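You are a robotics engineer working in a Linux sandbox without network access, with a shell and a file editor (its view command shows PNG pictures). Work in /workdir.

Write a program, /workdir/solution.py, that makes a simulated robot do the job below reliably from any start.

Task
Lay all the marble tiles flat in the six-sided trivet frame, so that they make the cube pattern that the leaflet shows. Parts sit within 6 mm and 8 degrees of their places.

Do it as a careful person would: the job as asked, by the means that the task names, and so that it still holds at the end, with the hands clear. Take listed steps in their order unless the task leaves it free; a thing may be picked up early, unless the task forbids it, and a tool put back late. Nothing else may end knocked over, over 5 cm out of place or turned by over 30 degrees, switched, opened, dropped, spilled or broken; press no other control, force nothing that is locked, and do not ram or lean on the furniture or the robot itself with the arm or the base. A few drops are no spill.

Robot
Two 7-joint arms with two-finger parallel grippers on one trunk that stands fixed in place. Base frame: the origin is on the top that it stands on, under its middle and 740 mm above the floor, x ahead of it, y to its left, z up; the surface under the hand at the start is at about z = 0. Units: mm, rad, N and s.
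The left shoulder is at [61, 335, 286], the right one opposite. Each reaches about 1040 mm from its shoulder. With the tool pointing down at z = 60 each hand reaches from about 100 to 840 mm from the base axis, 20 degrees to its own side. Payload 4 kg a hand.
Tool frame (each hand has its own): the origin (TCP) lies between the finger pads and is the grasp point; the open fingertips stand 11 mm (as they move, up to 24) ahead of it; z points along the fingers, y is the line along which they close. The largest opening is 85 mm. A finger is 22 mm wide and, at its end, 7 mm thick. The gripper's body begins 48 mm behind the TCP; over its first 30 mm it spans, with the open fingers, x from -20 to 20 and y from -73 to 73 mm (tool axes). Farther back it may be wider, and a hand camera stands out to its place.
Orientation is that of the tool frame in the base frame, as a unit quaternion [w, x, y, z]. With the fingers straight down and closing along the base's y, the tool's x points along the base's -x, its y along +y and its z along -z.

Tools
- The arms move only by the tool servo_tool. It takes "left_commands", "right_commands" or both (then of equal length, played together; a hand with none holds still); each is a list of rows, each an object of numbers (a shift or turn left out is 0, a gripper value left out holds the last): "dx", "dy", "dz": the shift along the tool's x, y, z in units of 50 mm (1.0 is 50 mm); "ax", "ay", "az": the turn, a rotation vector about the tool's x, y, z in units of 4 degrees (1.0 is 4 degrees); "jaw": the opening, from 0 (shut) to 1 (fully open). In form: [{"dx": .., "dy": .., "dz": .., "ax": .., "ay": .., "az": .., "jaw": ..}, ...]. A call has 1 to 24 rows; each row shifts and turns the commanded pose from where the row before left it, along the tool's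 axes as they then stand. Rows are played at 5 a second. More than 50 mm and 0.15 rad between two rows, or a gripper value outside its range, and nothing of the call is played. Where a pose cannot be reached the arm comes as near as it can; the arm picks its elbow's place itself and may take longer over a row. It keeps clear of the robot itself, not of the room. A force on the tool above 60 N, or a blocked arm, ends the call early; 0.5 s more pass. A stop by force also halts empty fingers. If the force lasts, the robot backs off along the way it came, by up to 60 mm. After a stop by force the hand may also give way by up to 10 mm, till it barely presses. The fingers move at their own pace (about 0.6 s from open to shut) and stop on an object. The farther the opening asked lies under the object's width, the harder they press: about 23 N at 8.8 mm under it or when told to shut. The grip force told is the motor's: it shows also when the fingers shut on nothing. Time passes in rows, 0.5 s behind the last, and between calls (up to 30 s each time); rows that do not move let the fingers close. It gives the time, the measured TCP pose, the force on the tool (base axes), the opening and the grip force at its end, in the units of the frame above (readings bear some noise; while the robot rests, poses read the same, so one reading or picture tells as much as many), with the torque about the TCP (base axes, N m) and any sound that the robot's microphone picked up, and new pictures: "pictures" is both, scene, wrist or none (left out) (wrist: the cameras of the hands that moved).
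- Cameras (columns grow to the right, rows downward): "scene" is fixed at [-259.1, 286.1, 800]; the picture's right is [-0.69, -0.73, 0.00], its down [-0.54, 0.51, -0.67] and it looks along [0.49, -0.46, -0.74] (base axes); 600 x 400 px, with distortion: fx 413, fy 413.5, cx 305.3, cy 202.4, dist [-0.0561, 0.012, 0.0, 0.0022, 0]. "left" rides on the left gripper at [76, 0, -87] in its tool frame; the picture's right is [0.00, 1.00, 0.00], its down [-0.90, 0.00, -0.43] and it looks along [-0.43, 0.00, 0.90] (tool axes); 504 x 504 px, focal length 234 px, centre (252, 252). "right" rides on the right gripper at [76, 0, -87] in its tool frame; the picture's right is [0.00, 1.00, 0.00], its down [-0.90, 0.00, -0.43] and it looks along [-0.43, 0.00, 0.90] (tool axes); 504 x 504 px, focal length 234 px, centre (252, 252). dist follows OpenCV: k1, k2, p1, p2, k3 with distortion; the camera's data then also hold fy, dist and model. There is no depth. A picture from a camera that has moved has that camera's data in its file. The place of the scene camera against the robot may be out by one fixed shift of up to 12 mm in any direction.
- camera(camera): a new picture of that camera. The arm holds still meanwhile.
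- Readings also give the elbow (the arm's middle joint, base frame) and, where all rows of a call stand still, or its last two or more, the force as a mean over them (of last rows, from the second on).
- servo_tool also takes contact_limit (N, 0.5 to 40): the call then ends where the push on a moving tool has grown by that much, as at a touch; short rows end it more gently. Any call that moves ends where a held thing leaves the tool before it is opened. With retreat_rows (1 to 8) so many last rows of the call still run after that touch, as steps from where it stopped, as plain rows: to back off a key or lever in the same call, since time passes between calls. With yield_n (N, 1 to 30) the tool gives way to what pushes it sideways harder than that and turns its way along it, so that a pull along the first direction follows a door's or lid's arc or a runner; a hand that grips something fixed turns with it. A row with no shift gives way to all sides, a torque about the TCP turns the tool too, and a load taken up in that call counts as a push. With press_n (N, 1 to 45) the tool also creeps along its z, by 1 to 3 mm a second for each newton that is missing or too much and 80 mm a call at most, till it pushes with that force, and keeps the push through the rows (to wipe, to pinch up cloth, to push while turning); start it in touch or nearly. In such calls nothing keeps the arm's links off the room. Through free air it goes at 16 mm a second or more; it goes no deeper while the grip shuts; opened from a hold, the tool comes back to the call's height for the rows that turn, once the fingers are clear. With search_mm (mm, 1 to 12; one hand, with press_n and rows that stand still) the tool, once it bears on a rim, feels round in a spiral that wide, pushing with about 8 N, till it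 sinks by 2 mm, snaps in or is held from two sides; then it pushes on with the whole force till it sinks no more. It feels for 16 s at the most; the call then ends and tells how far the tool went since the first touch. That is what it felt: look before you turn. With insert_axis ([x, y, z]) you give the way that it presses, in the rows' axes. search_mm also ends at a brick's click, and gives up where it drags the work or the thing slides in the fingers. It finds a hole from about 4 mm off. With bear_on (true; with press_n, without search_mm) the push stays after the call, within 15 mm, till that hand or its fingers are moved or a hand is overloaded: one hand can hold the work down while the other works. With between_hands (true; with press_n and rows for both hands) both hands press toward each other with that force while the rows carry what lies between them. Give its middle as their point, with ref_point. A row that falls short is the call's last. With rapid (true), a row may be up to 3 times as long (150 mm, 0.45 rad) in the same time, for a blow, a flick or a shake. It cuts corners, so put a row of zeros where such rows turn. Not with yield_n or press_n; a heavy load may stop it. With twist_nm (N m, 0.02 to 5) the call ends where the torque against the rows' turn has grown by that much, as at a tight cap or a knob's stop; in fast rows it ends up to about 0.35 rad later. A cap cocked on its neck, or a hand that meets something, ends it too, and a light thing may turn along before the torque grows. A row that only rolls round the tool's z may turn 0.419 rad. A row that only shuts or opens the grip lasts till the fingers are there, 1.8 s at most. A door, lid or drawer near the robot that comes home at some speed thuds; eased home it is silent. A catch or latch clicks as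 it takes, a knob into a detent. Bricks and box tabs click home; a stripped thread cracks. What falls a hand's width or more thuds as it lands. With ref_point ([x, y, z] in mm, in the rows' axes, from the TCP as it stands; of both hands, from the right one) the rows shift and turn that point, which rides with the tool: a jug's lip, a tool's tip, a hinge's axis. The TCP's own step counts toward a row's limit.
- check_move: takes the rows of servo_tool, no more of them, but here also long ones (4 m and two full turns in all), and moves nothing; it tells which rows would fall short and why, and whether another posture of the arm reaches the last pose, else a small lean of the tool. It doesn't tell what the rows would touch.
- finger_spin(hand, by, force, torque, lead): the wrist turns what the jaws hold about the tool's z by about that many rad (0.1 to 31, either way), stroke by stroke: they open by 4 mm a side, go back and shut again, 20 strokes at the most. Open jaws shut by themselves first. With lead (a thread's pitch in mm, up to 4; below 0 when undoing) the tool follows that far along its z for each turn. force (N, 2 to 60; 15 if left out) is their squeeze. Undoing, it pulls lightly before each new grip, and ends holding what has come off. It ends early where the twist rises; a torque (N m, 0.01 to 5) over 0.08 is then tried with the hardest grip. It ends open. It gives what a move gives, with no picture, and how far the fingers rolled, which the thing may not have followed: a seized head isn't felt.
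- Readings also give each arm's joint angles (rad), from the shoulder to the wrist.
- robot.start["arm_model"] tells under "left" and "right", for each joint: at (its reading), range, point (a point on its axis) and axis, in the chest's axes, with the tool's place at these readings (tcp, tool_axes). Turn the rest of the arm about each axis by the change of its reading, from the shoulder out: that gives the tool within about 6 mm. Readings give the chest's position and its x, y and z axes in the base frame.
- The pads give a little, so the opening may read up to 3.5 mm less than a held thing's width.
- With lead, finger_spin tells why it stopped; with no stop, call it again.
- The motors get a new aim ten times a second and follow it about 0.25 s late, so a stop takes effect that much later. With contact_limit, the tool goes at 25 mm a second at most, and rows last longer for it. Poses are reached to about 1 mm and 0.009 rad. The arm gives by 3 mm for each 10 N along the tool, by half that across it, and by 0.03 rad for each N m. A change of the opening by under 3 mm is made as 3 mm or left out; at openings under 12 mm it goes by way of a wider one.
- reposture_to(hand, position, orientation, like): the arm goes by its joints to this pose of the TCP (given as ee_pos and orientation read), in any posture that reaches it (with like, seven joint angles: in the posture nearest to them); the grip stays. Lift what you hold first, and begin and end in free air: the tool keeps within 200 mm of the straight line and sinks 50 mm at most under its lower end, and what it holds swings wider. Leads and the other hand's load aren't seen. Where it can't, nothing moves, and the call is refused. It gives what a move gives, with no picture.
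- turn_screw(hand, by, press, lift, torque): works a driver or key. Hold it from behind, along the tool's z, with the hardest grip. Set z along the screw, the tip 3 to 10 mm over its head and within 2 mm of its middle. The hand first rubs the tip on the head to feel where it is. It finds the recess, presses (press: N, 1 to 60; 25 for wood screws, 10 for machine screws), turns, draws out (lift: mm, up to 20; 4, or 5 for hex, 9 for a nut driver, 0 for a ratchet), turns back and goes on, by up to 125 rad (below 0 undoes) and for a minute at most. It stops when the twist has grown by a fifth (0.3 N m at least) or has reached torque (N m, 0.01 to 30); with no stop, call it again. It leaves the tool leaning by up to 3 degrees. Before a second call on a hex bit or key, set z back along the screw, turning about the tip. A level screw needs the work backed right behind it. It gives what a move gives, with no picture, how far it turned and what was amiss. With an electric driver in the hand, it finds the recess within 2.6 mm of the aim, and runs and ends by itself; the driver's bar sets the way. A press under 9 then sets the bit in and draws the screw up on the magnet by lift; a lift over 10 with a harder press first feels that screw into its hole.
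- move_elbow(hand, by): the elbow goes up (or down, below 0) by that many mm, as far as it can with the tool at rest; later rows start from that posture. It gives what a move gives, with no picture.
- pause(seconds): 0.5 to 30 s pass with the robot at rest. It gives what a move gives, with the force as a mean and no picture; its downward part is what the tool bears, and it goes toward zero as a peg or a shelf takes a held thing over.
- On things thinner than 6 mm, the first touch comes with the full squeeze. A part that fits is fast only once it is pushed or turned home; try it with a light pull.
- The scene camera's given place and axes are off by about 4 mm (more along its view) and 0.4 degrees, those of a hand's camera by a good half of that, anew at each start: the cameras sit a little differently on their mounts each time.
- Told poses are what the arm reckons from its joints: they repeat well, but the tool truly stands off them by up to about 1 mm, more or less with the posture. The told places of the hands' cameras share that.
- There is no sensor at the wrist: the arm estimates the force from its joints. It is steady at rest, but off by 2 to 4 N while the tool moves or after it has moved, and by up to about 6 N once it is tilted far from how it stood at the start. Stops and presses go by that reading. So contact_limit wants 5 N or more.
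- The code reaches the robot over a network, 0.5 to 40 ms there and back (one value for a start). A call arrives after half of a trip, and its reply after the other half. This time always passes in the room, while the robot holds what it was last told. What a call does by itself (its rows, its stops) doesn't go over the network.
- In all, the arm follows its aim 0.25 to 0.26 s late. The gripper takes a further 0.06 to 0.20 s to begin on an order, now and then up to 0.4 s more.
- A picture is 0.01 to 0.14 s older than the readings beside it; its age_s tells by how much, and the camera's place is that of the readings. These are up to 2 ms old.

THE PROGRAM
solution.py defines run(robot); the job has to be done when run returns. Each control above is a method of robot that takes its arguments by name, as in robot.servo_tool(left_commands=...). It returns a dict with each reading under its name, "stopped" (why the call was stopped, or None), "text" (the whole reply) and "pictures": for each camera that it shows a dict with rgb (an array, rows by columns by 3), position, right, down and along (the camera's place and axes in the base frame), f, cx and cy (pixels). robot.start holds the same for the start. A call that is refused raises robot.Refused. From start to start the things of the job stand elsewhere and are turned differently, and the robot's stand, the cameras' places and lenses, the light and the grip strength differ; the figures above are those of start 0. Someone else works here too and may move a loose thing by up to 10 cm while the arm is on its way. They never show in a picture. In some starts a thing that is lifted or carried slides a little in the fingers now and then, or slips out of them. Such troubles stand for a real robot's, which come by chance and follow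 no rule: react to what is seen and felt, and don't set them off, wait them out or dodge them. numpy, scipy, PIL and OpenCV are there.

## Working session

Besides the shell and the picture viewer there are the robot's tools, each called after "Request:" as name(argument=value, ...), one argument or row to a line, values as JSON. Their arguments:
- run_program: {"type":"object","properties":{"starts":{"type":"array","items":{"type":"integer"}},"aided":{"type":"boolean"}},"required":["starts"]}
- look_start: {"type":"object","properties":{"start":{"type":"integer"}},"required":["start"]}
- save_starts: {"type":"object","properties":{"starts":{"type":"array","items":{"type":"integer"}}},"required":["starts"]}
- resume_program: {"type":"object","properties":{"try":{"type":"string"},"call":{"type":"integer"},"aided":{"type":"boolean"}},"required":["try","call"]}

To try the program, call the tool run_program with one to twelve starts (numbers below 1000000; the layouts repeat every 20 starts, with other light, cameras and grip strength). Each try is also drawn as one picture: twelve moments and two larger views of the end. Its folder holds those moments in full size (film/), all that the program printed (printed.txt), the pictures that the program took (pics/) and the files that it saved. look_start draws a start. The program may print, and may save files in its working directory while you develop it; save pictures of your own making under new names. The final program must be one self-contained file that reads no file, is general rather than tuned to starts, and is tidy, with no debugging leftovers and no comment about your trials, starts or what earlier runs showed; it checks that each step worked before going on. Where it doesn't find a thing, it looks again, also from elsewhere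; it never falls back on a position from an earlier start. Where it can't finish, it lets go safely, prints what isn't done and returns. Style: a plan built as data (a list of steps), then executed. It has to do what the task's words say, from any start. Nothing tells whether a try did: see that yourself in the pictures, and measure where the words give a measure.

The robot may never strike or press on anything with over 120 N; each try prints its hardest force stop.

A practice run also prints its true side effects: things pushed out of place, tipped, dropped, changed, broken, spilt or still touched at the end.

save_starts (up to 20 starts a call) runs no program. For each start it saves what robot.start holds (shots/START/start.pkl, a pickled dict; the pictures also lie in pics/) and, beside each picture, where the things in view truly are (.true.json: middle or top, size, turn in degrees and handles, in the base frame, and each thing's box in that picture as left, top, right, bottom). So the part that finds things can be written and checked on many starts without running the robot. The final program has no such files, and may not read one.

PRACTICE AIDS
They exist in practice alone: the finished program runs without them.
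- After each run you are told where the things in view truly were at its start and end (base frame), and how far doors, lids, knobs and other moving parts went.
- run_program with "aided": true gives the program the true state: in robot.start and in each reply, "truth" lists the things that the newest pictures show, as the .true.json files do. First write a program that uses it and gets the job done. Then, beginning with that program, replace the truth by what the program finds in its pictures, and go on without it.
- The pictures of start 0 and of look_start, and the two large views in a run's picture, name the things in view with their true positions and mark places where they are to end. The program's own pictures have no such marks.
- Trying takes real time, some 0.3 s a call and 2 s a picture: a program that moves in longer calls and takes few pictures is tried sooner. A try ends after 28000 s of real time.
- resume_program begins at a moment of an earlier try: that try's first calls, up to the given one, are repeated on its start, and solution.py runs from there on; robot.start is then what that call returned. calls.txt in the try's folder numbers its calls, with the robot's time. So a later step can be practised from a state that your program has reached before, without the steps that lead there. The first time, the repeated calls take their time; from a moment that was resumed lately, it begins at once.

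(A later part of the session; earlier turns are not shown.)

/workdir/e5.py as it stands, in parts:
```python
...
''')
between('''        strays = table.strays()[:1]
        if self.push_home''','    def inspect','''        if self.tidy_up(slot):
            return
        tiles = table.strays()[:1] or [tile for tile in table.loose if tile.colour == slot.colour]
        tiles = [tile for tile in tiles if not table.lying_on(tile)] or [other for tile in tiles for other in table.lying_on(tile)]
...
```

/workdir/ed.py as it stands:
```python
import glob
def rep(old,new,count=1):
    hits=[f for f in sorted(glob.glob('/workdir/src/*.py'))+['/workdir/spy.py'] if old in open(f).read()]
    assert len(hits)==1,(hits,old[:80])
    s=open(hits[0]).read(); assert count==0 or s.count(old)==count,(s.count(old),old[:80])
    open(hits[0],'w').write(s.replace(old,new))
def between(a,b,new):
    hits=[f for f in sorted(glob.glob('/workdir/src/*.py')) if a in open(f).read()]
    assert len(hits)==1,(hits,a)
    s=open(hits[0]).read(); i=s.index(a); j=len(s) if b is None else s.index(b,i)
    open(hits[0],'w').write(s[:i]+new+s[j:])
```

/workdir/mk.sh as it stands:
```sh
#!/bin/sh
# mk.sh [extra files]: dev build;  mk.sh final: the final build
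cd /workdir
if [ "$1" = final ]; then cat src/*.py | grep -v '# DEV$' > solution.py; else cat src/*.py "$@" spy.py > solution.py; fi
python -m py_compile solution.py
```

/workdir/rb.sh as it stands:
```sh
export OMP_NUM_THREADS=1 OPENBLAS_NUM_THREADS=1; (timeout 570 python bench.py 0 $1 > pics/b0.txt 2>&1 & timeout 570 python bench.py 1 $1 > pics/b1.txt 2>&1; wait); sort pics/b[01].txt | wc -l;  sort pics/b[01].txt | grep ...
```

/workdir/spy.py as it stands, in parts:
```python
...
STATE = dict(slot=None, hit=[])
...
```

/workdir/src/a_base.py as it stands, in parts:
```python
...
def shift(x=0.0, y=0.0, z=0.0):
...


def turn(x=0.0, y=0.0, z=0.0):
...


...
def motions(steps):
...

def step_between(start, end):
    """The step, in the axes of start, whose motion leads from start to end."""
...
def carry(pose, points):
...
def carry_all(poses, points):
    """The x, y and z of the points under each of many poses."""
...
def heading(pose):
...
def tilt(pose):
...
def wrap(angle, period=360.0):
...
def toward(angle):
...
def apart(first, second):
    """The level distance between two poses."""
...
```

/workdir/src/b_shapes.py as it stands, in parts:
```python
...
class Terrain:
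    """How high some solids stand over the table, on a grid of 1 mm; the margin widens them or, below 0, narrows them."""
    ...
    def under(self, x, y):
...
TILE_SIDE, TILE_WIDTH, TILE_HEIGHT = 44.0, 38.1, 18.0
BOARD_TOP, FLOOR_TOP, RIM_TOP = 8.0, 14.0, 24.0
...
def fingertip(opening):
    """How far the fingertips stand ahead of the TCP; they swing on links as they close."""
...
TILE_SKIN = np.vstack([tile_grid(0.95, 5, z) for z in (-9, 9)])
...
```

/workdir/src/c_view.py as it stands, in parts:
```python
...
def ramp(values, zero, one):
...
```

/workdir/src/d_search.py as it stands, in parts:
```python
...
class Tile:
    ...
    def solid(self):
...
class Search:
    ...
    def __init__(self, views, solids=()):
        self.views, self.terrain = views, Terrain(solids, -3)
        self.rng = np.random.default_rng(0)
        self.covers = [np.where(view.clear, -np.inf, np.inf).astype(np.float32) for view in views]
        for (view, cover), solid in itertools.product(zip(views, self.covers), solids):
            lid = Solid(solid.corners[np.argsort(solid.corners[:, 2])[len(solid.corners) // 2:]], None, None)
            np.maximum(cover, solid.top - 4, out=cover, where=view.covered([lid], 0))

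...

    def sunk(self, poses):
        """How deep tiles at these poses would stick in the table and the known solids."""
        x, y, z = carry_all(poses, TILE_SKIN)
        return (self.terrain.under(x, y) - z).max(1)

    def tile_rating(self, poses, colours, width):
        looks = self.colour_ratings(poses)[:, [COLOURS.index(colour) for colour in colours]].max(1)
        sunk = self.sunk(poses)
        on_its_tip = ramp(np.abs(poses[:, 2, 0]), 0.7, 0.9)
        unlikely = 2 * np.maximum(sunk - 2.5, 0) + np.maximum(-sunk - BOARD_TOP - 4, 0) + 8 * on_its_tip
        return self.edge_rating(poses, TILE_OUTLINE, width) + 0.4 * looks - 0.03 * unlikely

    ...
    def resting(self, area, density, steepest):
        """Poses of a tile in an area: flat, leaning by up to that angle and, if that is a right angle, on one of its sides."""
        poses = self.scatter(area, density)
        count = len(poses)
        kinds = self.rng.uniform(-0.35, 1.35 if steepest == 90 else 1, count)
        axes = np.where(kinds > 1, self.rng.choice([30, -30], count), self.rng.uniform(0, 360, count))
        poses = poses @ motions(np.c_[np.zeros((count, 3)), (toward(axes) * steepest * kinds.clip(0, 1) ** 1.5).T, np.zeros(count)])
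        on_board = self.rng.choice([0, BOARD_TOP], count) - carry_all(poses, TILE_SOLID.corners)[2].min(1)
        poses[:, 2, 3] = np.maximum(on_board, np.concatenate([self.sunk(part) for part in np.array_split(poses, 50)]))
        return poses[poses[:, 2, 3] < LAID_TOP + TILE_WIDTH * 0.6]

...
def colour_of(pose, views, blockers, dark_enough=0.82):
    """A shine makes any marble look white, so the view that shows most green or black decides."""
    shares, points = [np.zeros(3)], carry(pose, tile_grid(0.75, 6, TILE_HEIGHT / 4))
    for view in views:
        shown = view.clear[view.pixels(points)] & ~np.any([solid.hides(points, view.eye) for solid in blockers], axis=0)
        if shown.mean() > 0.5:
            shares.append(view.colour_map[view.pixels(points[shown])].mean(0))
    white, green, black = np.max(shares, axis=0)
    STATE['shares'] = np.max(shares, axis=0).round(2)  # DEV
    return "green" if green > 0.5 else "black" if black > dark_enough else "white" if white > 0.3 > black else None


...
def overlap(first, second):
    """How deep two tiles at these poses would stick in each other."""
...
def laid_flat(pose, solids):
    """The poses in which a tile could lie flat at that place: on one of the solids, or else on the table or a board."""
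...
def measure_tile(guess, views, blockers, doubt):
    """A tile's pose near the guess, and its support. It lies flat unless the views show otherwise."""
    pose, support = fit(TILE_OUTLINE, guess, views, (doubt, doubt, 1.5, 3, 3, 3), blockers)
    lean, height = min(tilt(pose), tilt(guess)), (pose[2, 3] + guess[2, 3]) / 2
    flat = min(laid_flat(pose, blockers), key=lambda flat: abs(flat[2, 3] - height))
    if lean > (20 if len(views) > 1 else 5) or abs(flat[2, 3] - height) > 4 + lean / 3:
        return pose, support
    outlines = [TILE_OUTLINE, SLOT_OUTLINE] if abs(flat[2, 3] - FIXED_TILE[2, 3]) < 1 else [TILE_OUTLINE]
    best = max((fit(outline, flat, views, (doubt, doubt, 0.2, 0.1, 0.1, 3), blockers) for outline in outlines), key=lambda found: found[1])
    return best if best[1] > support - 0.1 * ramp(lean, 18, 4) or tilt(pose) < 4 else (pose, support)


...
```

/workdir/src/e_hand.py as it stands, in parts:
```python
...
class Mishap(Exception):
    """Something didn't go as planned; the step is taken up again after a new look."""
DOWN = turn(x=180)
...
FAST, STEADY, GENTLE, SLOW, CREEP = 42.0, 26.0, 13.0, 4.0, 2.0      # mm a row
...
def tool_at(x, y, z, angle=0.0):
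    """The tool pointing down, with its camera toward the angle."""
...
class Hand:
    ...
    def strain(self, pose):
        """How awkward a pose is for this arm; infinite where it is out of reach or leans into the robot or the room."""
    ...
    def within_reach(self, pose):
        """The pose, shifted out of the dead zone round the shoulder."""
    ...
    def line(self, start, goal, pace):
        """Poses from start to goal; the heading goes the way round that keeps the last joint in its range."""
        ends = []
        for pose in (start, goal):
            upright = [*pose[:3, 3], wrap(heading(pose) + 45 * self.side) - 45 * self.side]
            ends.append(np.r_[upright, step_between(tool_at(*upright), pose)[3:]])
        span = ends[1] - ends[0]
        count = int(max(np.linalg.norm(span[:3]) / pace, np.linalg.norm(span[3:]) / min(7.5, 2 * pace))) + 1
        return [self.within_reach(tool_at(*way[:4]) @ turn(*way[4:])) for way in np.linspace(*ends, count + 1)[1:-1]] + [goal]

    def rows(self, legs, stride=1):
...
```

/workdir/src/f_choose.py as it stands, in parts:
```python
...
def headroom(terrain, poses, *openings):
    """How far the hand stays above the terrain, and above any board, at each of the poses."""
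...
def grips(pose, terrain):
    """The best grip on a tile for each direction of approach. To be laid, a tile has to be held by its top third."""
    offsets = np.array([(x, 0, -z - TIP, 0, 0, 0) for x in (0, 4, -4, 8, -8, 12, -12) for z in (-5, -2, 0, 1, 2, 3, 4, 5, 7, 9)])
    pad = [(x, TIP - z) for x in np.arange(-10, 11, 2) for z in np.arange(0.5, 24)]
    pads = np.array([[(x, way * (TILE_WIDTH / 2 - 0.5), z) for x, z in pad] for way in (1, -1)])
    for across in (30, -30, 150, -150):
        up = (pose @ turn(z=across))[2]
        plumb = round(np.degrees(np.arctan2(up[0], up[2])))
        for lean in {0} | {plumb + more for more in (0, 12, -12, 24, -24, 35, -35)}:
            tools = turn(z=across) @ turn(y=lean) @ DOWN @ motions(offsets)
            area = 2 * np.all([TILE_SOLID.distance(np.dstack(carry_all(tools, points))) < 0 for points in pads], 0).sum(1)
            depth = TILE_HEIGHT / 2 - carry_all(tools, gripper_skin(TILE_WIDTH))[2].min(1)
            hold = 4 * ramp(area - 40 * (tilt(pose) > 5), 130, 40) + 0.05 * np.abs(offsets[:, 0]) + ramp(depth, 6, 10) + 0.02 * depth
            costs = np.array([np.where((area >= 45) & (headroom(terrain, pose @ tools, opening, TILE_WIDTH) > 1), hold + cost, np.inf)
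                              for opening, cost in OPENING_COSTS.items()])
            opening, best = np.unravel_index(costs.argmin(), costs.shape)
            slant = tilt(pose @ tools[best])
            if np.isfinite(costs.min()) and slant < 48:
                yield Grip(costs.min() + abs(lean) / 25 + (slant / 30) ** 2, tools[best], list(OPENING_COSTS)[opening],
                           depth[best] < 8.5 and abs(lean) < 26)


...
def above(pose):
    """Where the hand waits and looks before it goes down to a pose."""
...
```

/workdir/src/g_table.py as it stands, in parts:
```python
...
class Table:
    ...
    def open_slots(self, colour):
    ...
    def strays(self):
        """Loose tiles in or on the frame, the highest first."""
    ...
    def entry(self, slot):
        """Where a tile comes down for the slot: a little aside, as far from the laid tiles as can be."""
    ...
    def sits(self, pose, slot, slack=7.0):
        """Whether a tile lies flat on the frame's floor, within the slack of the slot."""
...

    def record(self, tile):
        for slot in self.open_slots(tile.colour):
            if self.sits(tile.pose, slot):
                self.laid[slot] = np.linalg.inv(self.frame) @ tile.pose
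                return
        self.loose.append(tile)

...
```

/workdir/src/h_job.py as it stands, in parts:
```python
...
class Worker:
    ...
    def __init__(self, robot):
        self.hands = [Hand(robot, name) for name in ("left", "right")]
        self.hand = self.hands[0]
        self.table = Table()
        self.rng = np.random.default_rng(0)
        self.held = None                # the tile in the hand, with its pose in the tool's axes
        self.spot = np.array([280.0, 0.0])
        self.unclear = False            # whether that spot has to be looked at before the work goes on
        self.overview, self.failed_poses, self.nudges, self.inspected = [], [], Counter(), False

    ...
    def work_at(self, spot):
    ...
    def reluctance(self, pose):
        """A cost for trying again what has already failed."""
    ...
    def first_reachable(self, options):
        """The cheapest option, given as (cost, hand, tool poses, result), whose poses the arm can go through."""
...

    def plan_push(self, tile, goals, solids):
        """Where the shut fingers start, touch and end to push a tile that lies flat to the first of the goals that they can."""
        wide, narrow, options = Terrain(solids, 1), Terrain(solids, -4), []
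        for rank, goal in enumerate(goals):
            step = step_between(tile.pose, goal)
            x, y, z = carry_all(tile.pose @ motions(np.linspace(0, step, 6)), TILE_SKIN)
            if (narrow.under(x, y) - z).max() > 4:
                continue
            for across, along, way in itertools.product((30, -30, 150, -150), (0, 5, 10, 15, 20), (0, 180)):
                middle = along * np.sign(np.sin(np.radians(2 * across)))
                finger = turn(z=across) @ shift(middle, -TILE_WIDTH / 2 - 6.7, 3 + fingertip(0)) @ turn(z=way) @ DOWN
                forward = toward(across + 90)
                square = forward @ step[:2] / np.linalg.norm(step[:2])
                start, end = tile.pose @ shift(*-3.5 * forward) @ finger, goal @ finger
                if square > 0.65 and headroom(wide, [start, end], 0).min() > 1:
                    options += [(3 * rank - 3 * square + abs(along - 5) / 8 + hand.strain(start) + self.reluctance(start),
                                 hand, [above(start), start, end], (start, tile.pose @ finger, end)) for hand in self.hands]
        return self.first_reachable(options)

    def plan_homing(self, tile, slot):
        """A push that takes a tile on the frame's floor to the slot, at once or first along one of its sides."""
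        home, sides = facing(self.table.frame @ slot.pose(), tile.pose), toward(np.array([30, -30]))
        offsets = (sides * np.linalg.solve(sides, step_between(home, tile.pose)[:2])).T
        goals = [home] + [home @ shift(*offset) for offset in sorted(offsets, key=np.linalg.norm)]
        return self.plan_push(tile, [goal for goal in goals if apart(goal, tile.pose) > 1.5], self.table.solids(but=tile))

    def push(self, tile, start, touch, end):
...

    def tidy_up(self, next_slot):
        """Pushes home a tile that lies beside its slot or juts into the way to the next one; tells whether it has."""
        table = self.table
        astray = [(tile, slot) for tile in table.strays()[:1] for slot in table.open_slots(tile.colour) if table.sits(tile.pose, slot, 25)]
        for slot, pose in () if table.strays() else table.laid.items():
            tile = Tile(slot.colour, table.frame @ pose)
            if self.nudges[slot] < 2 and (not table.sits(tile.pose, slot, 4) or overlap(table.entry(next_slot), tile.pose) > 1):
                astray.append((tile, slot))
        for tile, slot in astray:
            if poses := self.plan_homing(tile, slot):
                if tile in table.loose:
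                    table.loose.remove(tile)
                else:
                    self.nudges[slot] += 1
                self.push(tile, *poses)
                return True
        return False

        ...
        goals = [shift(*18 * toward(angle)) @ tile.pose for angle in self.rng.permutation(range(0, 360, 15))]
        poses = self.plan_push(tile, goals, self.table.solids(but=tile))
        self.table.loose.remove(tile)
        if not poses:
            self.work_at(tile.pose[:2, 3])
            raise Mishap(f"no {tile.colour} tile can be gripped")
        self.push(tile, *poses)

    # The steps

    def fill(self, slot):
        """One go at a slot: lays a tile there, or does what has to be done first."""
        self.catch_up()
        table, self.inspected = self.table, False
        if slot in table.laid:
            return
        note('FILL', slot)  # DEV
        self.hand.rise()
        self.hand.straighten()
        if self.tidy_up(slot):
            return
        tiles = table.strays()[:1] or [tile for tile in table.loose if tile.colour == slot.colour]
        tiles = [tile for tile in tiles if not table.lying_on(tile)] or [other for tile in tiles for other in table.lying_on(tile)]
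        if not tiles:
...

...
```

```bash
cd /workdir && cat > e7.py <<'E'
from ed import *
rep('self.views, self.terrain = views, Terrain(solids, -3)','self.views, self.narrow, self.wide = views, Terrain(solids, -3), Terrain(solids, 2)')
between('    def sunk(self','    def tile_rating','''    def heights(self, poses):
        """How far tiles at these poses are above what they surely can't sink into, and above what may hold them up."""
        x, y, z = carry_all(poses, TILE_SKIN)
        return (z - self.narrow.under(x, y)).min(1), (z - np.maximum(self.wide.under(x, y), BOARD_TOP)).min(1)

''')
rep('        sunk = self.sunk(poses)\n','        above_lowest, above_highest = self.heights(poses)\n')
rep('2 * np.maximum(sunk - 2.5, 0) + np.maximum(-sunk - BOARD_TOP - 4, 0) +','2 * np.maximum(-above_lowest - 2.5, 0) + np.maximum(above_highest - 2.5, 0) +')
between('        on_board = self.rng.choice','        return poses[poses[:, 2, 3] <','''        heights = np.hstack([self.heights(part) for part in np.array_split(poses, 50)])
        poses[:, 2, 3] = -self.rng.integers(2, size=count).choose(heights)
''')
rep('''    return "green" if green > 0.5''','''    if len(shares) < 2:
        return None
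    white, green, black = np.max(shares, axis=0)
    return "green" if green > 0.5''')
rep('''    white, green, black = np.max(shares, axis=0)
    STATE['shares'] = np.max(shares, axis=0).round(2)  # DEV''','''    STATE['shares'] = np.max(shares + [np.zeros(3)], axis=0).round(2)  # DEV''')
rep('shares, points = [np.zeros(3)], carry','shares, points = [], carry')
rep('"""A shine makes any marble look white, so the view that shows most green or black decides."""','"""A shine makes any marble look white, so it takes several views, and the one that shows most green or black decides."""')
rep('if shown.mean() > 0.5:','if shown.mean() > 0.4:')
rep('''    if lean > (20 if len(views) > 1 else 5) or abs(flat[2, 3] - height) > 4 + lean / 3:
''','''    most_lean, most_height = (20, 10) if len(views) > 1 else (5, 5)
    if lean > most_lean or abs(flat[2, 3] - height) > most_height:
''')
rep('''        return [self.within_reach(tool_at(*way[:4]) @ turn(*way[4:])) for way in np.linspace(*ends, count + 1)[1:-1]] + [goal]
''','''        poses = [self.within_reach(tool_at(*way[:4]) @ turn(*way[4:])) for way in np.linspace(*ends, count + 1)[1:-1]] + [goal]
        longest = np.linalg.norm(np.diff([start] + poses, axis=0)[:, :3, 3], axis=1).max()
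        return self.line(start, goal, 0.7 * pace) if longest > 49 and pace > SLOW else poses
''')
rep('(area >= 45)','(area >= 30)')
rep('hold = 4 * ramp(area - 40 * (tilt(pose) > 5), 130, 40) +','hold = 6 * ramp(area - 40 * (tilt(pose) > 5), 130, -5) +')
between('    def plan_push','    def plan_homing','''    def plan_push(self, tile, goals):
        """Where the shut fingers start, touch and end to push a tile to the first of the level goals that they can."""
        solids, options = self.table.solids(but=tile), []
        wide, narrow, corners = Terrain(solids, 1), Terrain(solids, -4), tile.solid.corners
        for rank, goal in enumerate(goals):
            level = shift(*tile.pose[:2, 3], goal[2, 3]) @ turn(z=heading(tile.pose))
            step = step_between(level, goal)
            x, y, z = carry_all(level @ motions(np.linspace(step * (tilt(tile.pose) > 6), step, 6)), TILE_SKIN)
            if (narrow.under(x, y) - z).max() > 4:
                continue
            for across, along, way in itertools.product((30, -30, 150, -150), (0, 5, 10, 15, 20), (0, 180)):
                side = turn(z=across) @ shift(along * np.sign(np.sin(np.radians(2 * across))), -TILE_WIDTH / 2)
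                finger = shift(0, -6.7, 3 + fingertip(0)) @ turn(z=way) @ DOWN
                juts = -carry(np.linalg.inv(level @ side), corners)[:, 1].min()
                poses = [level @ side @ shift(y=-juts - gap) @ finger for gap in (3.5, 0)] + [goal @ side @ finger]
                start, touch, end = shift(z=max(0, 1.2 - headroom(wide, poses, 0).min())) @ poses
                contact = (tile.pose @ side @ shift(z=TILE_HEIGHT / 2))[2, 3] - (start[2, 3] - fingertip(0))
                square = toward(across + 90) @ step[:2] / np.linalg.norm(step[:2])
                if square > 0.65 and contact > 3:
                    options += [(3 * rank - 3 * square + abs(along - 5) / 8 + hand.strain(start) + self.reluctance(start),
                                 hand, [above(start), start, end], (start, touch, end)) for hand in self.hands]
        return self.first_reachable(options)

''')
rep("if apart(goal, tile.pose) > 1.5], self.table.solids(but=tile))","if apart(goal, tile.pose) > 1.0])")
rep("A push that takes a tile on the frame's floor to the slot,","A push that takes a tile in the frame to the slot,")
between('    def tidy_up','    # The steps','''    def push_home(self, tile, steepest):
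        """Pushes a loose tile that lies or leans beside a slot of its colour into it; tells whether it has."""
        for slot in self.table.open_slots(tile.colour):
            if self.table.beside(tile, slot) and tilt(tile.pose) < steepest and (poses := self.plan_homing(tile, slot)):
                self.table.loose.remove(tile)
                self.push(tile, *poses)
                return True
        return False

    def tidy_up(self, next_slot):
        """Pushes home a laid tile that is a little off or juts into the way to the next slot; tells whether it has."""
        table = self.table
        for slot, pose in table.laid.items():
            tile = Tile(slot.colour, table.frame @ pose)
            amiss = not table.sits(tile.pose, slot, 4) or overlap(table.entry(next_slot), tile.pose) > 1
            if amiss and self.pushes[slot] < 2 and (poses := self.plan_homing(tile, slot)):
                self.pushes[slot] += 1
                self.push(tile, *poses)
                return True
        return False

    def shove(self, tile):
        """Pushes a tile that can't be gripped into its slot, or else a little in any direction that is free."""
        if self.push_home(tile, steepest=45):
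            return
        level = laid_flat(tile.pose, self.table.solids(but=tile))[-1]
        poses = self.plan_push(tile, [shift(*18 * toward(angle)) @ level for angle in self.rng.permutation(range(0, 360, 15))])
        self.table.loose.remove(tile)
        if not poses:
            self.work_at(tile.pose[:2, 3])
            raise Mishap(f"no {tile.colour} tile can be gripped")
        self.push(tile, *poses)

''')
rep('self.nudges, self.inspected','self.pushes, self.inspected')
rep('''        if self.tidy_up(slot):
            return
        tiles = table.strays()[:1] or''','''        strays = table.strays()[:1]
        if self.push_home(*strays, steepest=6) if strays else self.tidy_up(slot):
            return
        tiles = strays or''')
rep('''    def record(self''','''    def beside(self, tile, slot):
        """Whether a tile reaches down into the frame near the slot, about the right way round."""
        place = self.frame @ slot.pose()
        return apart(tile.pose, place) < 25 and abs(wrap(heading(tile.pose) - heading(place), 180)) < 32 and tile.solid.bottom < RIM_TOP - 2

    def record(self''')
E
python e7.py; ./mk.sh; python mkcases.py 012 >/dev/null; ls cases | grep -c 012_; sh rb.sh 012
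```

```text
79
79
012_start13_074 | F0.78 | ok green z19 t90 d61 f139 -> e0.9 t89 r0.54 s0.8 green | PH#1 [248. 90. 35.] t7 r0.37 s0.62 green (([0.15, 1. , 0. ]),)
012_start22_083 | F0.79 | ok black z14 t19 d55 f126 -> e1.5 t19 r0.63 s0.84 black | MISS white z19 t90 d60 f122 -> e1.7 t89 r0.34 s0.64 white(([0.9 , 0. , 0.05]),)
012_start25_025 | F0.82 | MISS black z19 t90 d131 f131 | PH#0 [177. 258. 39.] t20 r0.48 s0.66 black (([0., 0., 1.]),)
012_start25_086 | F0.74 | ok green z9 t0 d29 f127 -> e0.3 t0 r0.53 s0.81 green | PH#1 [132. 41. 34.] t5 r0.36 s0.72 green (([0.65, 1. , 0. ]),)
012_start29_070 | F0.81 | MISS white z19 t90 d26 f113
012_start29_074 | F0.80 | MISS white z19 t90 d26 f113 -> e0.5 t89 r0.32 s0.68 white(([0.72, 0. , 0. ]),)
012_start29_090 | F0.69 | ok green z33 t0 d11 f83 -> e0.4 t0 r0.49 s0.71 green | MISS white z19 t90 d111 f113 | PH#1 [360. -25. 45.] t16 r0.39 s0.57 green (([0., 1., 0.]),)
012_start29_135 | F0.73 | MISS white z51 t90 d4 f70 -> e0.5 t90 r0.31 s0.69 white(([0.5, 0. , 0. ]),)
012_start29_139 | F0.73 | MISS white z51 t90 d4 f70
```

```bash
cd /workdir && ls && wc -l src/* && cat mk.sh && cat rb.sh
```

```text
__pycache__
aided.py
aided2.py
bench.py
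cases
dev.py
e1.py
e2.py
e3.py
e4.py
e5.py
e6.py
e7.py
ed.py
ev.py
geo.py
geo2.py
inj.py
lg.sh
lh.sh
lib0.py
mk.sh
mkcases.py
mont.py
pics
rb.sh
runs
shots
show.py
solution.py
spy.py
src
src_010
st.py
start0
t10.py
t11.py
t12.py
t13.py
t14.py
t15.py
t16.py
t17.py
t3.py
t4.py
t5.py
t6.py
t7.py
t8.py
t9.py
t_fit.py
t_pad.py
t_pad2.py
x_common.py
x_drag.py
   79 src/a_base.py
  192 src/b_shapes.py
  157 src/c_view.py
  192 src/d_search.py
  178 src/e_hand.py
   78 src/f_choose.py
  149 src/g_table.py
  417 src/h_job.py
 1442 total
#!/bin/sh
# mk.sh [extra files]: dev build;  mk.sh final: the final build
cd /workdir
if [ "$1" = final ]; then cat src/*.py | grep -v '# DEV$' > solution.py; else cat src/*.py "$@" spy.py > solution.py; fi
python -m py_compile solution.py
export OMP_NUM_THREADS=1 OPENBLAS_NUM_THREADS=1; (timeout 570 python bench.py 0 $1 > pics/b0.txt 2>&1 & timeout 570 python bench.py 1 $1 > pics/b1.txt 2>&1; wait); sort pics/b[01].txt | wc -l;  sort pics/b[01].txt | grep -E "MISS|PH|UNSH|rror" | sed 's/np.float64//g; s/array//g; s/  */ /g' | cut -c1-250
```

```bash
cd /workdir && cat src/a_base.py src/b_shapes.py src/c_view.py
```

```text
"""Lays the marble tiles into the six-sided trivet frame in the leaflet's cube pattern.

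Lengths are in mm and angles in degrees; a pose is a 4 x 4 matrix in the base frame.
"""
import itertools
from collections import Counter
from contextlib import suppress
from dataclasses import dataclass
from functools import cached_property, partial
from typing import Callable

import cv2
import numpy as np
from scipy.spatial.transform import Rotation


# ---------------------------------------------------------------- geometry

def shift(x=0.0, y=0.0, z=0.0):
    pose = np.eye(4)
    pose[:3, 3] = x, y, z
    return pose


def turn(x=0.0, y=0.0, z=0.0):
    pose = np.eye(4)
    pose[:3, :3] = cv2.Rodrigues(np.radians([x, y, z], dtype=float))[0]
    return pose


def motion(step):
    """The pose for three shifts followed by a rotation vector."""
    return shift(*step[:3]) @ turn(*step[3:])


def motions(steps):
    poses = np.tile(np.eye(4), (len(steps), 1, 1))
    poses[:, :3, 3], poses[:, :3, :3] = steps[:, :3], Rotation.from_rotvec(steps[:, 3:], degrees=True).as_matrix()
    return poses


def step_between(start, end):
    """The step, in the axes of start, whose motion leads from start to end."""
    change = np.linalg.inv(start) @ end
    return np.r_[change[:3, 3], Rotation.from_matrix(change[:3, :3]).as_rotvec(degrees=True)]


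def carry(pose, points):
    return np.asarray(points, float) @ pose[:3, :3].T + pose[:3, 3]


def carry_all(poses, points):
    """The x, y and z of the points under each of many poses."""
    return poses[:, :3].astype(np.float32).swapaxes(0, 1) @ np.vstack([points.T, np.ones(len(points))]).astype(np.float32)


def heading(pose):
    return np.degrees(np.arctan2(pose[1, 0], pose[0, 0]))


def tilt(pose):
    return np.degrees(np.arccos(min(1.0, abs(pose[2, 2]))))


def wrap(angle, period=360.0):
    return (angle + period / 2) % period - period / 2


def toward(angle):
    return np.array([np.cos(np.radians(angle)), np.sin(np.radians(angle))])


def apart(first, second):
    """The level distance between two poses."""
    return np.linalg.norm(first[:2, 3] - second[:2, 3])


def disc(radius):
    return (np.hypot(*np.ogrid[-radius:radius + 1, -radius:radius + 1]) <= radius + 0.3).astype(np.uint8)


@dataclass
class Solid:
    """A convex body, given by its corners and by the planes that bound it."""
    corners: np.ndarray
    normals: np.ndarray
    offsets: np.ndarray

    @classmethod
    def prism(cls, polygon, bottom, top):
        polygon = np.array(polygon, float)
        runs = np.roll(polygon, -1, 0) - polygon
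        sides = runs[:, ::-1] * [1, -1] / np.linalg.norm(runs, axis=1, keepdims=True)
        return cls(np.array([[*point, z] for z in (bottom, top) for point in polygon]),
                   np.vstack([np.pad(sides, ((0, 0), (0, 1))), [0, 0, -1], [0, 0, 1]]),
                   np.r_[(sides * polygon).sum(1), -bottom, top])

    @classmethod
    def box(cls, xs, ys, zs):
        (x0, x1), (y0, y1) = sorted(xs), sorted(ys)
        return cls.prism([(x0, y0), (x1, y0), (x1, y1), (x0, y1)], *zs)

    @property
    def top(self):
        return self.corners[:, 2].max()

    @property
    def bottom(self):
        return self.corners[:, 2].min()

    def at(self, pose):
        normals = self.normals @ pose[:3, :3].T
        return Solid(carry(pose, self.corners), normals, self.offsets + normals @ pose[:3, 3])

    def distance(self, points):
        """How far the points are outside, at the least; negative inside."""
        return (points @ self.normals.T - self.offsets).max(-1)

    def hides(self, points, eye, margin=0.0):
        start = points @ self.normals.T - self.offsets - margin
        slope = (eye - points) @ self.normals.T + 1e-9
        enters = np.where(slope < 0, -start / slope, 0).max(-1)
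        leaves = np.where(slope > 0, -start / slope, 1).min(-1)
        return np.maximum(enters, 0.01) < leaves


@dataclass
class Outline:
    """A thing's edges as short pieces, each with the normals of the two faces that meet there."""
    middles: np.ndarray
    halves: np.ndarray
    faces: np.ndarray
    weights: np.ndarray

    @classmethod
    def of(cls, edges, piece=11.0):
        pieces = []
        for start, end, faces in edges:
            run = np.subtract(end, start, dtype=float)
            count = max(1, round(np.linalg.norm(run) / piece))
            pieces += [(start + run * (i + 0.5) / count, run / count / 2, faces, 1.0) for i in range(count)]
        return cls(*(np.array(column, float) for column in zip(*pieces)))

    def at(self, pose, weight=1.0):
        axes = pose[:3, :3].T
        return Outline(carry(pose, self.middles), self.halves @ axes, self.faces @ axes, self.weights * weight)

    def __add__(self, other):
        return Outline(*map(np.concatenate, zip(vars(self).values(), vars(other).values())))


class Terrain:
    """How high some solids stand over the table, on a grid of 1 mm; the margin widens them or, below 0, narrows them."""
    CORNER, SIZE = (-100, -750), (1000, 1500)

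    def __init__(self, solids, margin):
        heights = np.zeros(self.SIZE[::-1], np.float32)
        for solid in sorted(solids, key=lambda solid: solid.top):
            cells = (solid.corners[:, :2] - self.CORNER - 0.5) * 16
            cv2.fillConvexPoly(heights, cv2.convexHull(cells.astype(np.int32)), float(solid.top), shift=4)
        self.heights = (cv2.dilate if margin > 0 else cv2.erode)(heights, disc(abs(margin)))

    def under(self, x, y):
        column, row = (np.clip(along - corner, 0, size - 1).astype(int)
                       for along, corner, size in zip((x, y), self.CORNER, self.SIZE))
        return self.heights[row, column]


# ---------------------------------------------------------------- the things

COLOURS = ("white", "green", "black")
TILE_SIDE, TILE_WIDTH, TILE_HEIGHT = 44.0, 38.1, 18.0
BOARD_TOP, FLOOR_TOP, RIM_TOP = 8.0, 14.0, 24.0
RIM_INSIDE, RIM_OUTSIDE = 78.3, 83.3
PITCH = 44.8                            # a tile's side together with its share of the joints
LAID_TOP = FLOOR_TOP + TILE_HEIGHT
UP = np.array([0.0, 0.0, 1.0])


def hexagon(apothem):
    return [toward(30 + 60 * k) * apothem / np.cos(np.pi / 6) for k in range(6)]


def level_edges(polygon, z, trim):
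    """The sides of a polygon at height z, a little short of its corners, with their outward normals."""
    for start, end in zip(np.array(polygon, float), np.roll(polygon, -1, 0)):
        along = (end - start) / np.linalg.norm(end - start)
        yield np.r_[start + trim * along, z], np.r_[end - trim * along, z], np.array([along[1], -along[0], 0])


def tile_outline(scale):
    rhombus = scale * np.array([(TILE_WIDTH, 0), (0, TILE_SIDE / 2), (-TILE_WIDTH, 0), (0, -TILE_SIDE / 2)])
    return Outline.of((start, end, (side, way * UP)) for way in (1, -1)
                      for start, end, side in level_edges(rhombus, way * (TILE_HEIGHT / 2 - 0.9), 4))


def tile_grid(share, count, z):
    """Points spread over that share of a tile's rhombus."""
    spots = np.linspace(-share, share, count)
    return np.array([((a + b) * TILE_WIDTH / 2, (a - b) * TILE_SIDE / 4, z) for a in spots for b in spots])


def rim_top_edges():
    return [(start, end, (UP, UP)) for apothem in (RIM_INSIDE, RIM_OUTSIDE)
            for start, end, _ in level_edges(hexagon(apothem), RIM_TOP, 4)]


def rim_foot_edges():
    return [(start, end, (way * side,) * 2) for apothem, z, way in ((RIM_INSIDE, FLOOR_TOP, -1), (RIM_OUTSIDE, 0, 1))
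            for start, end, side in level_edges(hexagon(apothem), z, 6)]


def fingertip(opening):
    """How far the fingertips stand ahead of the TCP; they swing on links as they close."""
    return np.sqrt(57.15 ** 2 - (opening / 2 - 5.2) ** 2) - 32.7


def pad_outline(opening):
    tip, edges = fingertip(opening), []
    for way in (1, -1):
        face, seam, back = (way * (opening / 2 + depth) for depth in PAD_LAYERS)
        edges += [((x, y, tip - 35), (x, y, tip - 7)) for x, y in ((-11, face), (11, seam), (11, back))]
        edges += [((-6, face, tip), (6, face, tip)),
                  ((11, seam + way, tip - PAD_LENGTH), (11, back - way, tip - PAD_LENGTH)),
                  ((11, seam + way, tip - PAD_ROUNDING), (11, back - way, tip - PAD_ROUNDING))]
    return Outline.of([(start, end, (-UP, -UP)) for start, end in edges], piece=7.0)


def gripper_solids(opening):
    tip, half = fingertip(opening), opening / 2
    solids = [Solid.box((-25, 25), (-75, 75), (-75, -54))]
    for way in (1, -1):
        solids += [Solid.box((-11, 11), (way * half, way * (half + 8)), (tip - 38, tip)),
                   Solid.box((-8, 8), (way * half, way * (half + 17)), (tip - 45, tip - 6)),
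                   Solid.box((-18, 18), (way * (half - 3), way * 95), (-75, tip - 43))]
    return solids


PAD_LAYERS, PAD_LENGTH, PAD_ROUNDING = (0.0, 1.25, 6.42), 37.5, 3.7
TILE_SOLID = Solid.prism([(35, -1.8), (35, 1.8), (0, 22), (-35, 1.8), (-35, -1.8), (0, -22)], -9, 9)
TILE_OUTLINE = tile_outline(0.982)      # the bevelled edges show a little inside the full size
SLOT_OUTLINE = tile_outline(1.04)       # a dark tile merges with the joints round it
TILE_SKIN = np.vstack([tile_grid(0.95, 5, z) for z in (-9, 9)])
FIXED_TILE = shift(0, 1.5 * PITCH, FLOOR_TOP + TILE_HEIGHT / 2)     # the frame's y axis points at it
RIM_TOP_OUTLINE = Outline.of(rim_top_edges(), piece=30)
FRAME_OUTLINE = Outline.of(rim_top_edges() + rim_foot_edges()) + TILE_OUTLINE.at(FIXED_TILE)
FRAME_SOLIDS = [Solid.prism(hexagon(RIM_OUTSIDE), 0, FLOOR_TOP)] + [
    Solid.box((RIM_INSIDE, RIM_OUTSIDE), (-47, 47), (0, RIM_TOP)).at(turn(z=60 * k)) for k in range(6)]
LEAFLET_SLANT = 61.5                                                # its origin is the middle of its foot
LEAFLET_OUTLINE = Outline.of([((0, -205, 0), (0, 205, 0), (UP, UP))] + [((5, y, 0), (200, y, 0), (UP, UP)) for y in (210, -210)],
                             piece=25).at(shift(z=2) @ turn(y=-LEAFLET_SLANT))
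LEAFLET_SOLIDS = [Solid.box((x - 15, 200), (-215, 215), (0, max(65, x * np.tan(np.radians(LEAFLET_SLANT)))))
                  for x in (10, *range(50, 150, 15))]


@dataclass(frozen=True)
class Slot:
    """A tile's place in the frame: column and row count from the frame's middle, axis is the tile's long diagonal."""
    colour: str
    column: int
    row: int
    axis: float

    def pose(self, pitch=PITCH):
        return shift(self.column * pitch * np.sqrt(3) / 4, self.row * pitch * 0.75, FLOOR_TOP + TILE_HEIGHT / 2) @ turn(z=self.axis)


# The leaflet's cubes, in its order, with the frame's fixed white tile at the top.
PATTERN = [Slot("black", -3, 1, 60), Slot("green", -1, 1, 120), Slot("black", 1, 1, 60), Slot("green", 3, 1, 120),
           Slot("white", -2, 0, 0), Slot("white", 2, 0, 0), Slot("black", -1, -1, 60), Slot("green", -3, -1, 120),
           Slot("green", 1, -1, 120), Slot("black", 3, -1, 60), Slot("white", 0, -2, 0)]


# ---------------------------------------------------------------- seeing

def ramp(values, zero, one):
    return np.clip((values - zero) / (one - zero), 0, 1)


def edge_strength(gradient, brightness):
    """Between 0 and 1; dark parts of a picture need less contrast than bright ones."""
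    contrast = (gradient / (0.025 * brightness + 1.5)) ** 2
    return contrast / (contrast + 2)


class View:
    """A hand camera's picture, with the camera's pose and the parts of the hand that block it."""
    DIRECTIONS = 16

    def __init__(self, picture, pose, blockers):
        self.image = cv2.GaussianBlur(np.asarray(picture["rgb"], np.float32), (0, 0), 0.7)
        self.focal = picture["f"]
        self.centre = np.array([picture["cx"], picture["cy"]]) - 0.5
        self.size = np.array(self.image.shape[1::-1])
        self.pose = pose
        self.clear = np.pad(~self.covered(blockers, 2)[5:-5, 5:-5], 5)      # where the hand doesn't hide the room

    @property
    def eye(self):
        return self.pose[:3, 3]

    def project(self, points):
        seen = (points - self.eye) @ self.pose[:3, :3]
        return seen[..., :2] / np.maximum(seen[..., 2:], 1) * self.focal + self.centre

    def pixels(self, points):
        """Row and column indices; points outside the picture fall on its border."""
        spots = np.clip(self.project(points) + 0.5, 0, self.size - 1).astype(int)
        return spots[..., 1], spots[..., 0]

    def covered(self, solids, grow):
        mask = np.zeros(self.image.shape[:2], np.uint8)
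        for solid in solids:
            corners = np.clip(self.project(solid.corners), -9000, 9000).round().astype(np.int32)
            cv2.fillConvexPoly(mask, cv2.convexHull(corners), 1)
        return cv2.dilate(mask, disc(grow)) > 0

    @cached_property
    def colour_map(self):
        """How much each pixel looks like white, green and black marble."""
        image = cv2.GaussianBlur(self.image, (0, 0), 1.0)
        high, low = image.max(2), image.min(2)
        brightness = image[..., 1] / np.percentile(image[..., 1][self.clear], 55)
        white = ramp(brightness, 0.95, 1.25) * ramp(low / (high + 1), 0.72, 0.84)
        green = ramp((image[..., 1] - image[..., 0]) / (high + 15), 0.1, 0.22)
        return np.dstack([white * (1 - green), green, ramp(brightness, 0.62, 0.4) * (1 - green)])

    @cached_property
    def edge_maps(self):
        """For each direction, how near each pixel is to an edge that runs that way: a wide and a narrow set."""
        dx, dy = (cv2.Sobel(self.image, -1, *order, scale=1 / 8) for order in ((1, 0), (0, 1)))
        brightness, maps = self.image.mean(2), []
        grid = np.stack(np.meshgrid(*[np.arange(-5, 6)] * 2), -1)
        for k in range(self.DIRECTIONS):
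            along, across = (toward(180 * k / self.DIRECTIONS + more) for more in (0, 90))
            stroke = np.exp(-0.5 * (grid @ along / 2.8) ** 2 - 0.5 * (grid @ across / 0.5) ** 2)
            over, beside = (np.linalg.norm(cv2.filter2D(float(x) * dx + float(y) * dy, -1, stroke / stroke.sum()), axis=2)
                            for x, y in (across, along))
            gradient = np.maximum(over - 1.5 * beside, 0)
            crest = gradient / (cv2.dilate(gradient, disc(2)) + 1e-3)
            edges = (255 * edge_strength(gradient, brightness) * crest ** 2).astype(np.uint8)
            maps.append([cv2.GaussianBlur(cv2.dilate(edges, disc(radius)), (0, 0), 0.8 * radius) for radius in (3, 1)])
        return np.array(maps).swapaxes(0, 1)

    def edges_near(self, outline, blockers, reach):
        """For the visible pieces of an outline: their normals in the picture and the edges found across them."""
        sight = self.eye - outline.middles
        sight /= np.linalg.norm(sight, axis=1, keepdims=True)
        shown = np.einsum("nfk,nk->nf", outline.faces, sight).max(1) > 0.05
        for ends in (outline.middles - 0.7 * outline.halves, outline.middles + 0.7 * outline.halves):
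            shown &= self.clear[self.pixels(ends)]
            for solid in blockers:
                shown &= ~solid.hides(ends, self.eye)
        if not shown.any():
            return None
        middles = self.project(outline.middles[shown])
        halves = self.project((outline.middles + outline.halves)[shown]) - middles
        normals = halves[:, ::-1] * [-1, 1] / (np.linalg.norm(halves, axis=1, keepdims=True) + 1e-9)
        offsets = np.arange(-2 * reach - 2, 2 * reach + 3) / 2
        spots = (middles[:, None, None] + halves[:, None, None] * np.linspace(-1, 1, 11)[:, None, None]
                 + normals[:, None, None] * offsets[:, None]).astype(np.float32)
        profiles = cv2.remap(self.image, spots.reshape(len(middles), -1, 2), None, cv2.INTER_CUBIC,
                             borderMode=cv2.BORDER_REPLICATE).reshape(*spots.shape[:3], 3).mean(1)
        gradient = np.linalg.norm(profiles[:, 2:] - profiles[:, :-2], axis=2)
        before, here, after = gradient[:, :-2], gradient[:, 1:-1], gradient[:, 2:]
        strengths = edge_strength(here, profiles[:, 2:-2].mean(2)) * ((here >= before) & (here > after))
        strengths *= np.sqrt(here / (cv2.dilate(here, np.ones((1, 15), np.uint8)) + 1e-6))
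        places = offsets[2:-2] + 0.25 * (after - before) / np.maximum(2 * here - before - after, np.abs(after - before) + 1e-6)
        best = np.argsort(-strengths, axis=1)[:, :5]
        return shown, normals, np.take_along_axis(places, best, 1), np.take_along_axis(strengths, best, 1)


def edge_evidence(outline, pose, views, blockers, reach):
    """For all pieces in all views: how a step of the pose moves them, the edges near them, and their weights."""
    placed, parts = outline.at(pose), []
    for view in views:
        found = view.edges_near(placed, blockers, reach)
        if found:
            shown, normals, places, strengths = found
            moved = np.array([view.project(carry(pose @ motion(step), outline.middles[shown])) for step in np.eye(6) / 10])
            slopes = 10 * ((moved - view.project(placed.middles[shown])) * normals).sum(2).T
            parts.append((slopes, places, strengths, outline.weights[shown]))
    return [np.concatenate(column) for column in zip(*parts)]


def search_step(evidence, spread, rng):
    """The step within the spread that puts most pieces on edges, by a narrowing random search."""
    slopes, places, strengths, weights = evidence
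    steps = rng.normal(size=(1200, 6)) * spread
    for width, scale in zip((2.0, 1.5, 1.2, 1.0, 0.8, 0.8), (0.5, 0.35, 0.2, 0.12, 0.07, 0.0)):
        misses = ((steps @ slopes.T)[..., None] - places).astype(np.float32)
        scores = (strengths * np.exp(-0.5 * (misses / width) ** 2)).max(2) @ weights / weights.sum()
        best = steps[np.argsort(0.004 * ((steps / spread) ** 2).sum(1) - scores)[:30]]
        steps = np.vstack([best, np.repeat(best, 12, 0) + rng.normal(size=(360, 6)) * spread * scale])
    return steps[0]


def fit(outline, guess, views, spread, blockers=()):
    """The pose near the guess at which the outline lies on the pictures' edges, and the share of it that does.

    spread tells how far the guess may be out, in the six steps of its own axes.
    """
    spread, pose, support = np.maximum(spread, 1e-3), guess, 0.0
    for stage, reach in enumerate((int(min(6 + 3 * spread[:3].max(), 30)), 4, 4)):
        evidence = edge_evidence(outline, pose, views, blockers, reach)
        if not evidence or len(evidence[0]) < 5:
            return guess, 0.0
        slopes, places, strengths, weights = evidence
        step = search_step(evidence, spread, np.random.default_rng(0)) if stage == 0 else np.zeros(6)
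        so_far, pieces = step_between(guess, pose), np.arange(len(slopes))
        for _ in range(6):
            matches = strengths * np.exp(-0.5 * ((places - (slopes @ step)[:, None]) / 0.9) ** 2)
            best = matches.argmax(1)
            trust = matches[pieces, best] * weights
            step = np.linalg.solve(slopes.T * trust @ slopes + np.diag(0.3 / spread ** 2),
                                   slopes.T * trust @ places[pieces, best] - 0.3 * so_far / spread ** 2)
        pose, support = pose @ motion(step), trust.sum() / weights.sum()
    return pose, support


def camera_mount(picture, tool, opening):
    """Where the camera truly sits on the tool, from the finger pads in its picture, and how well they fit."""
    told = shift(*picture["position"])
    told[:3, :3] = Rotation.from_matrix(np.column_stack([picture[axis] for axis in ("right", "down", "along")])).as_matrix()
    tool_in_camera = np.linalg.inv(told) @ tool
    error, support = fit(pad_outline(opening).at(tool_in_camera), np.eye(4), [View(picture, np.eye(4), [])],
                         (2, 2, 2.5, 0.25, 0.25, 0.25))
    return np.linalg.inv(error @ tool_in_camera), support
```

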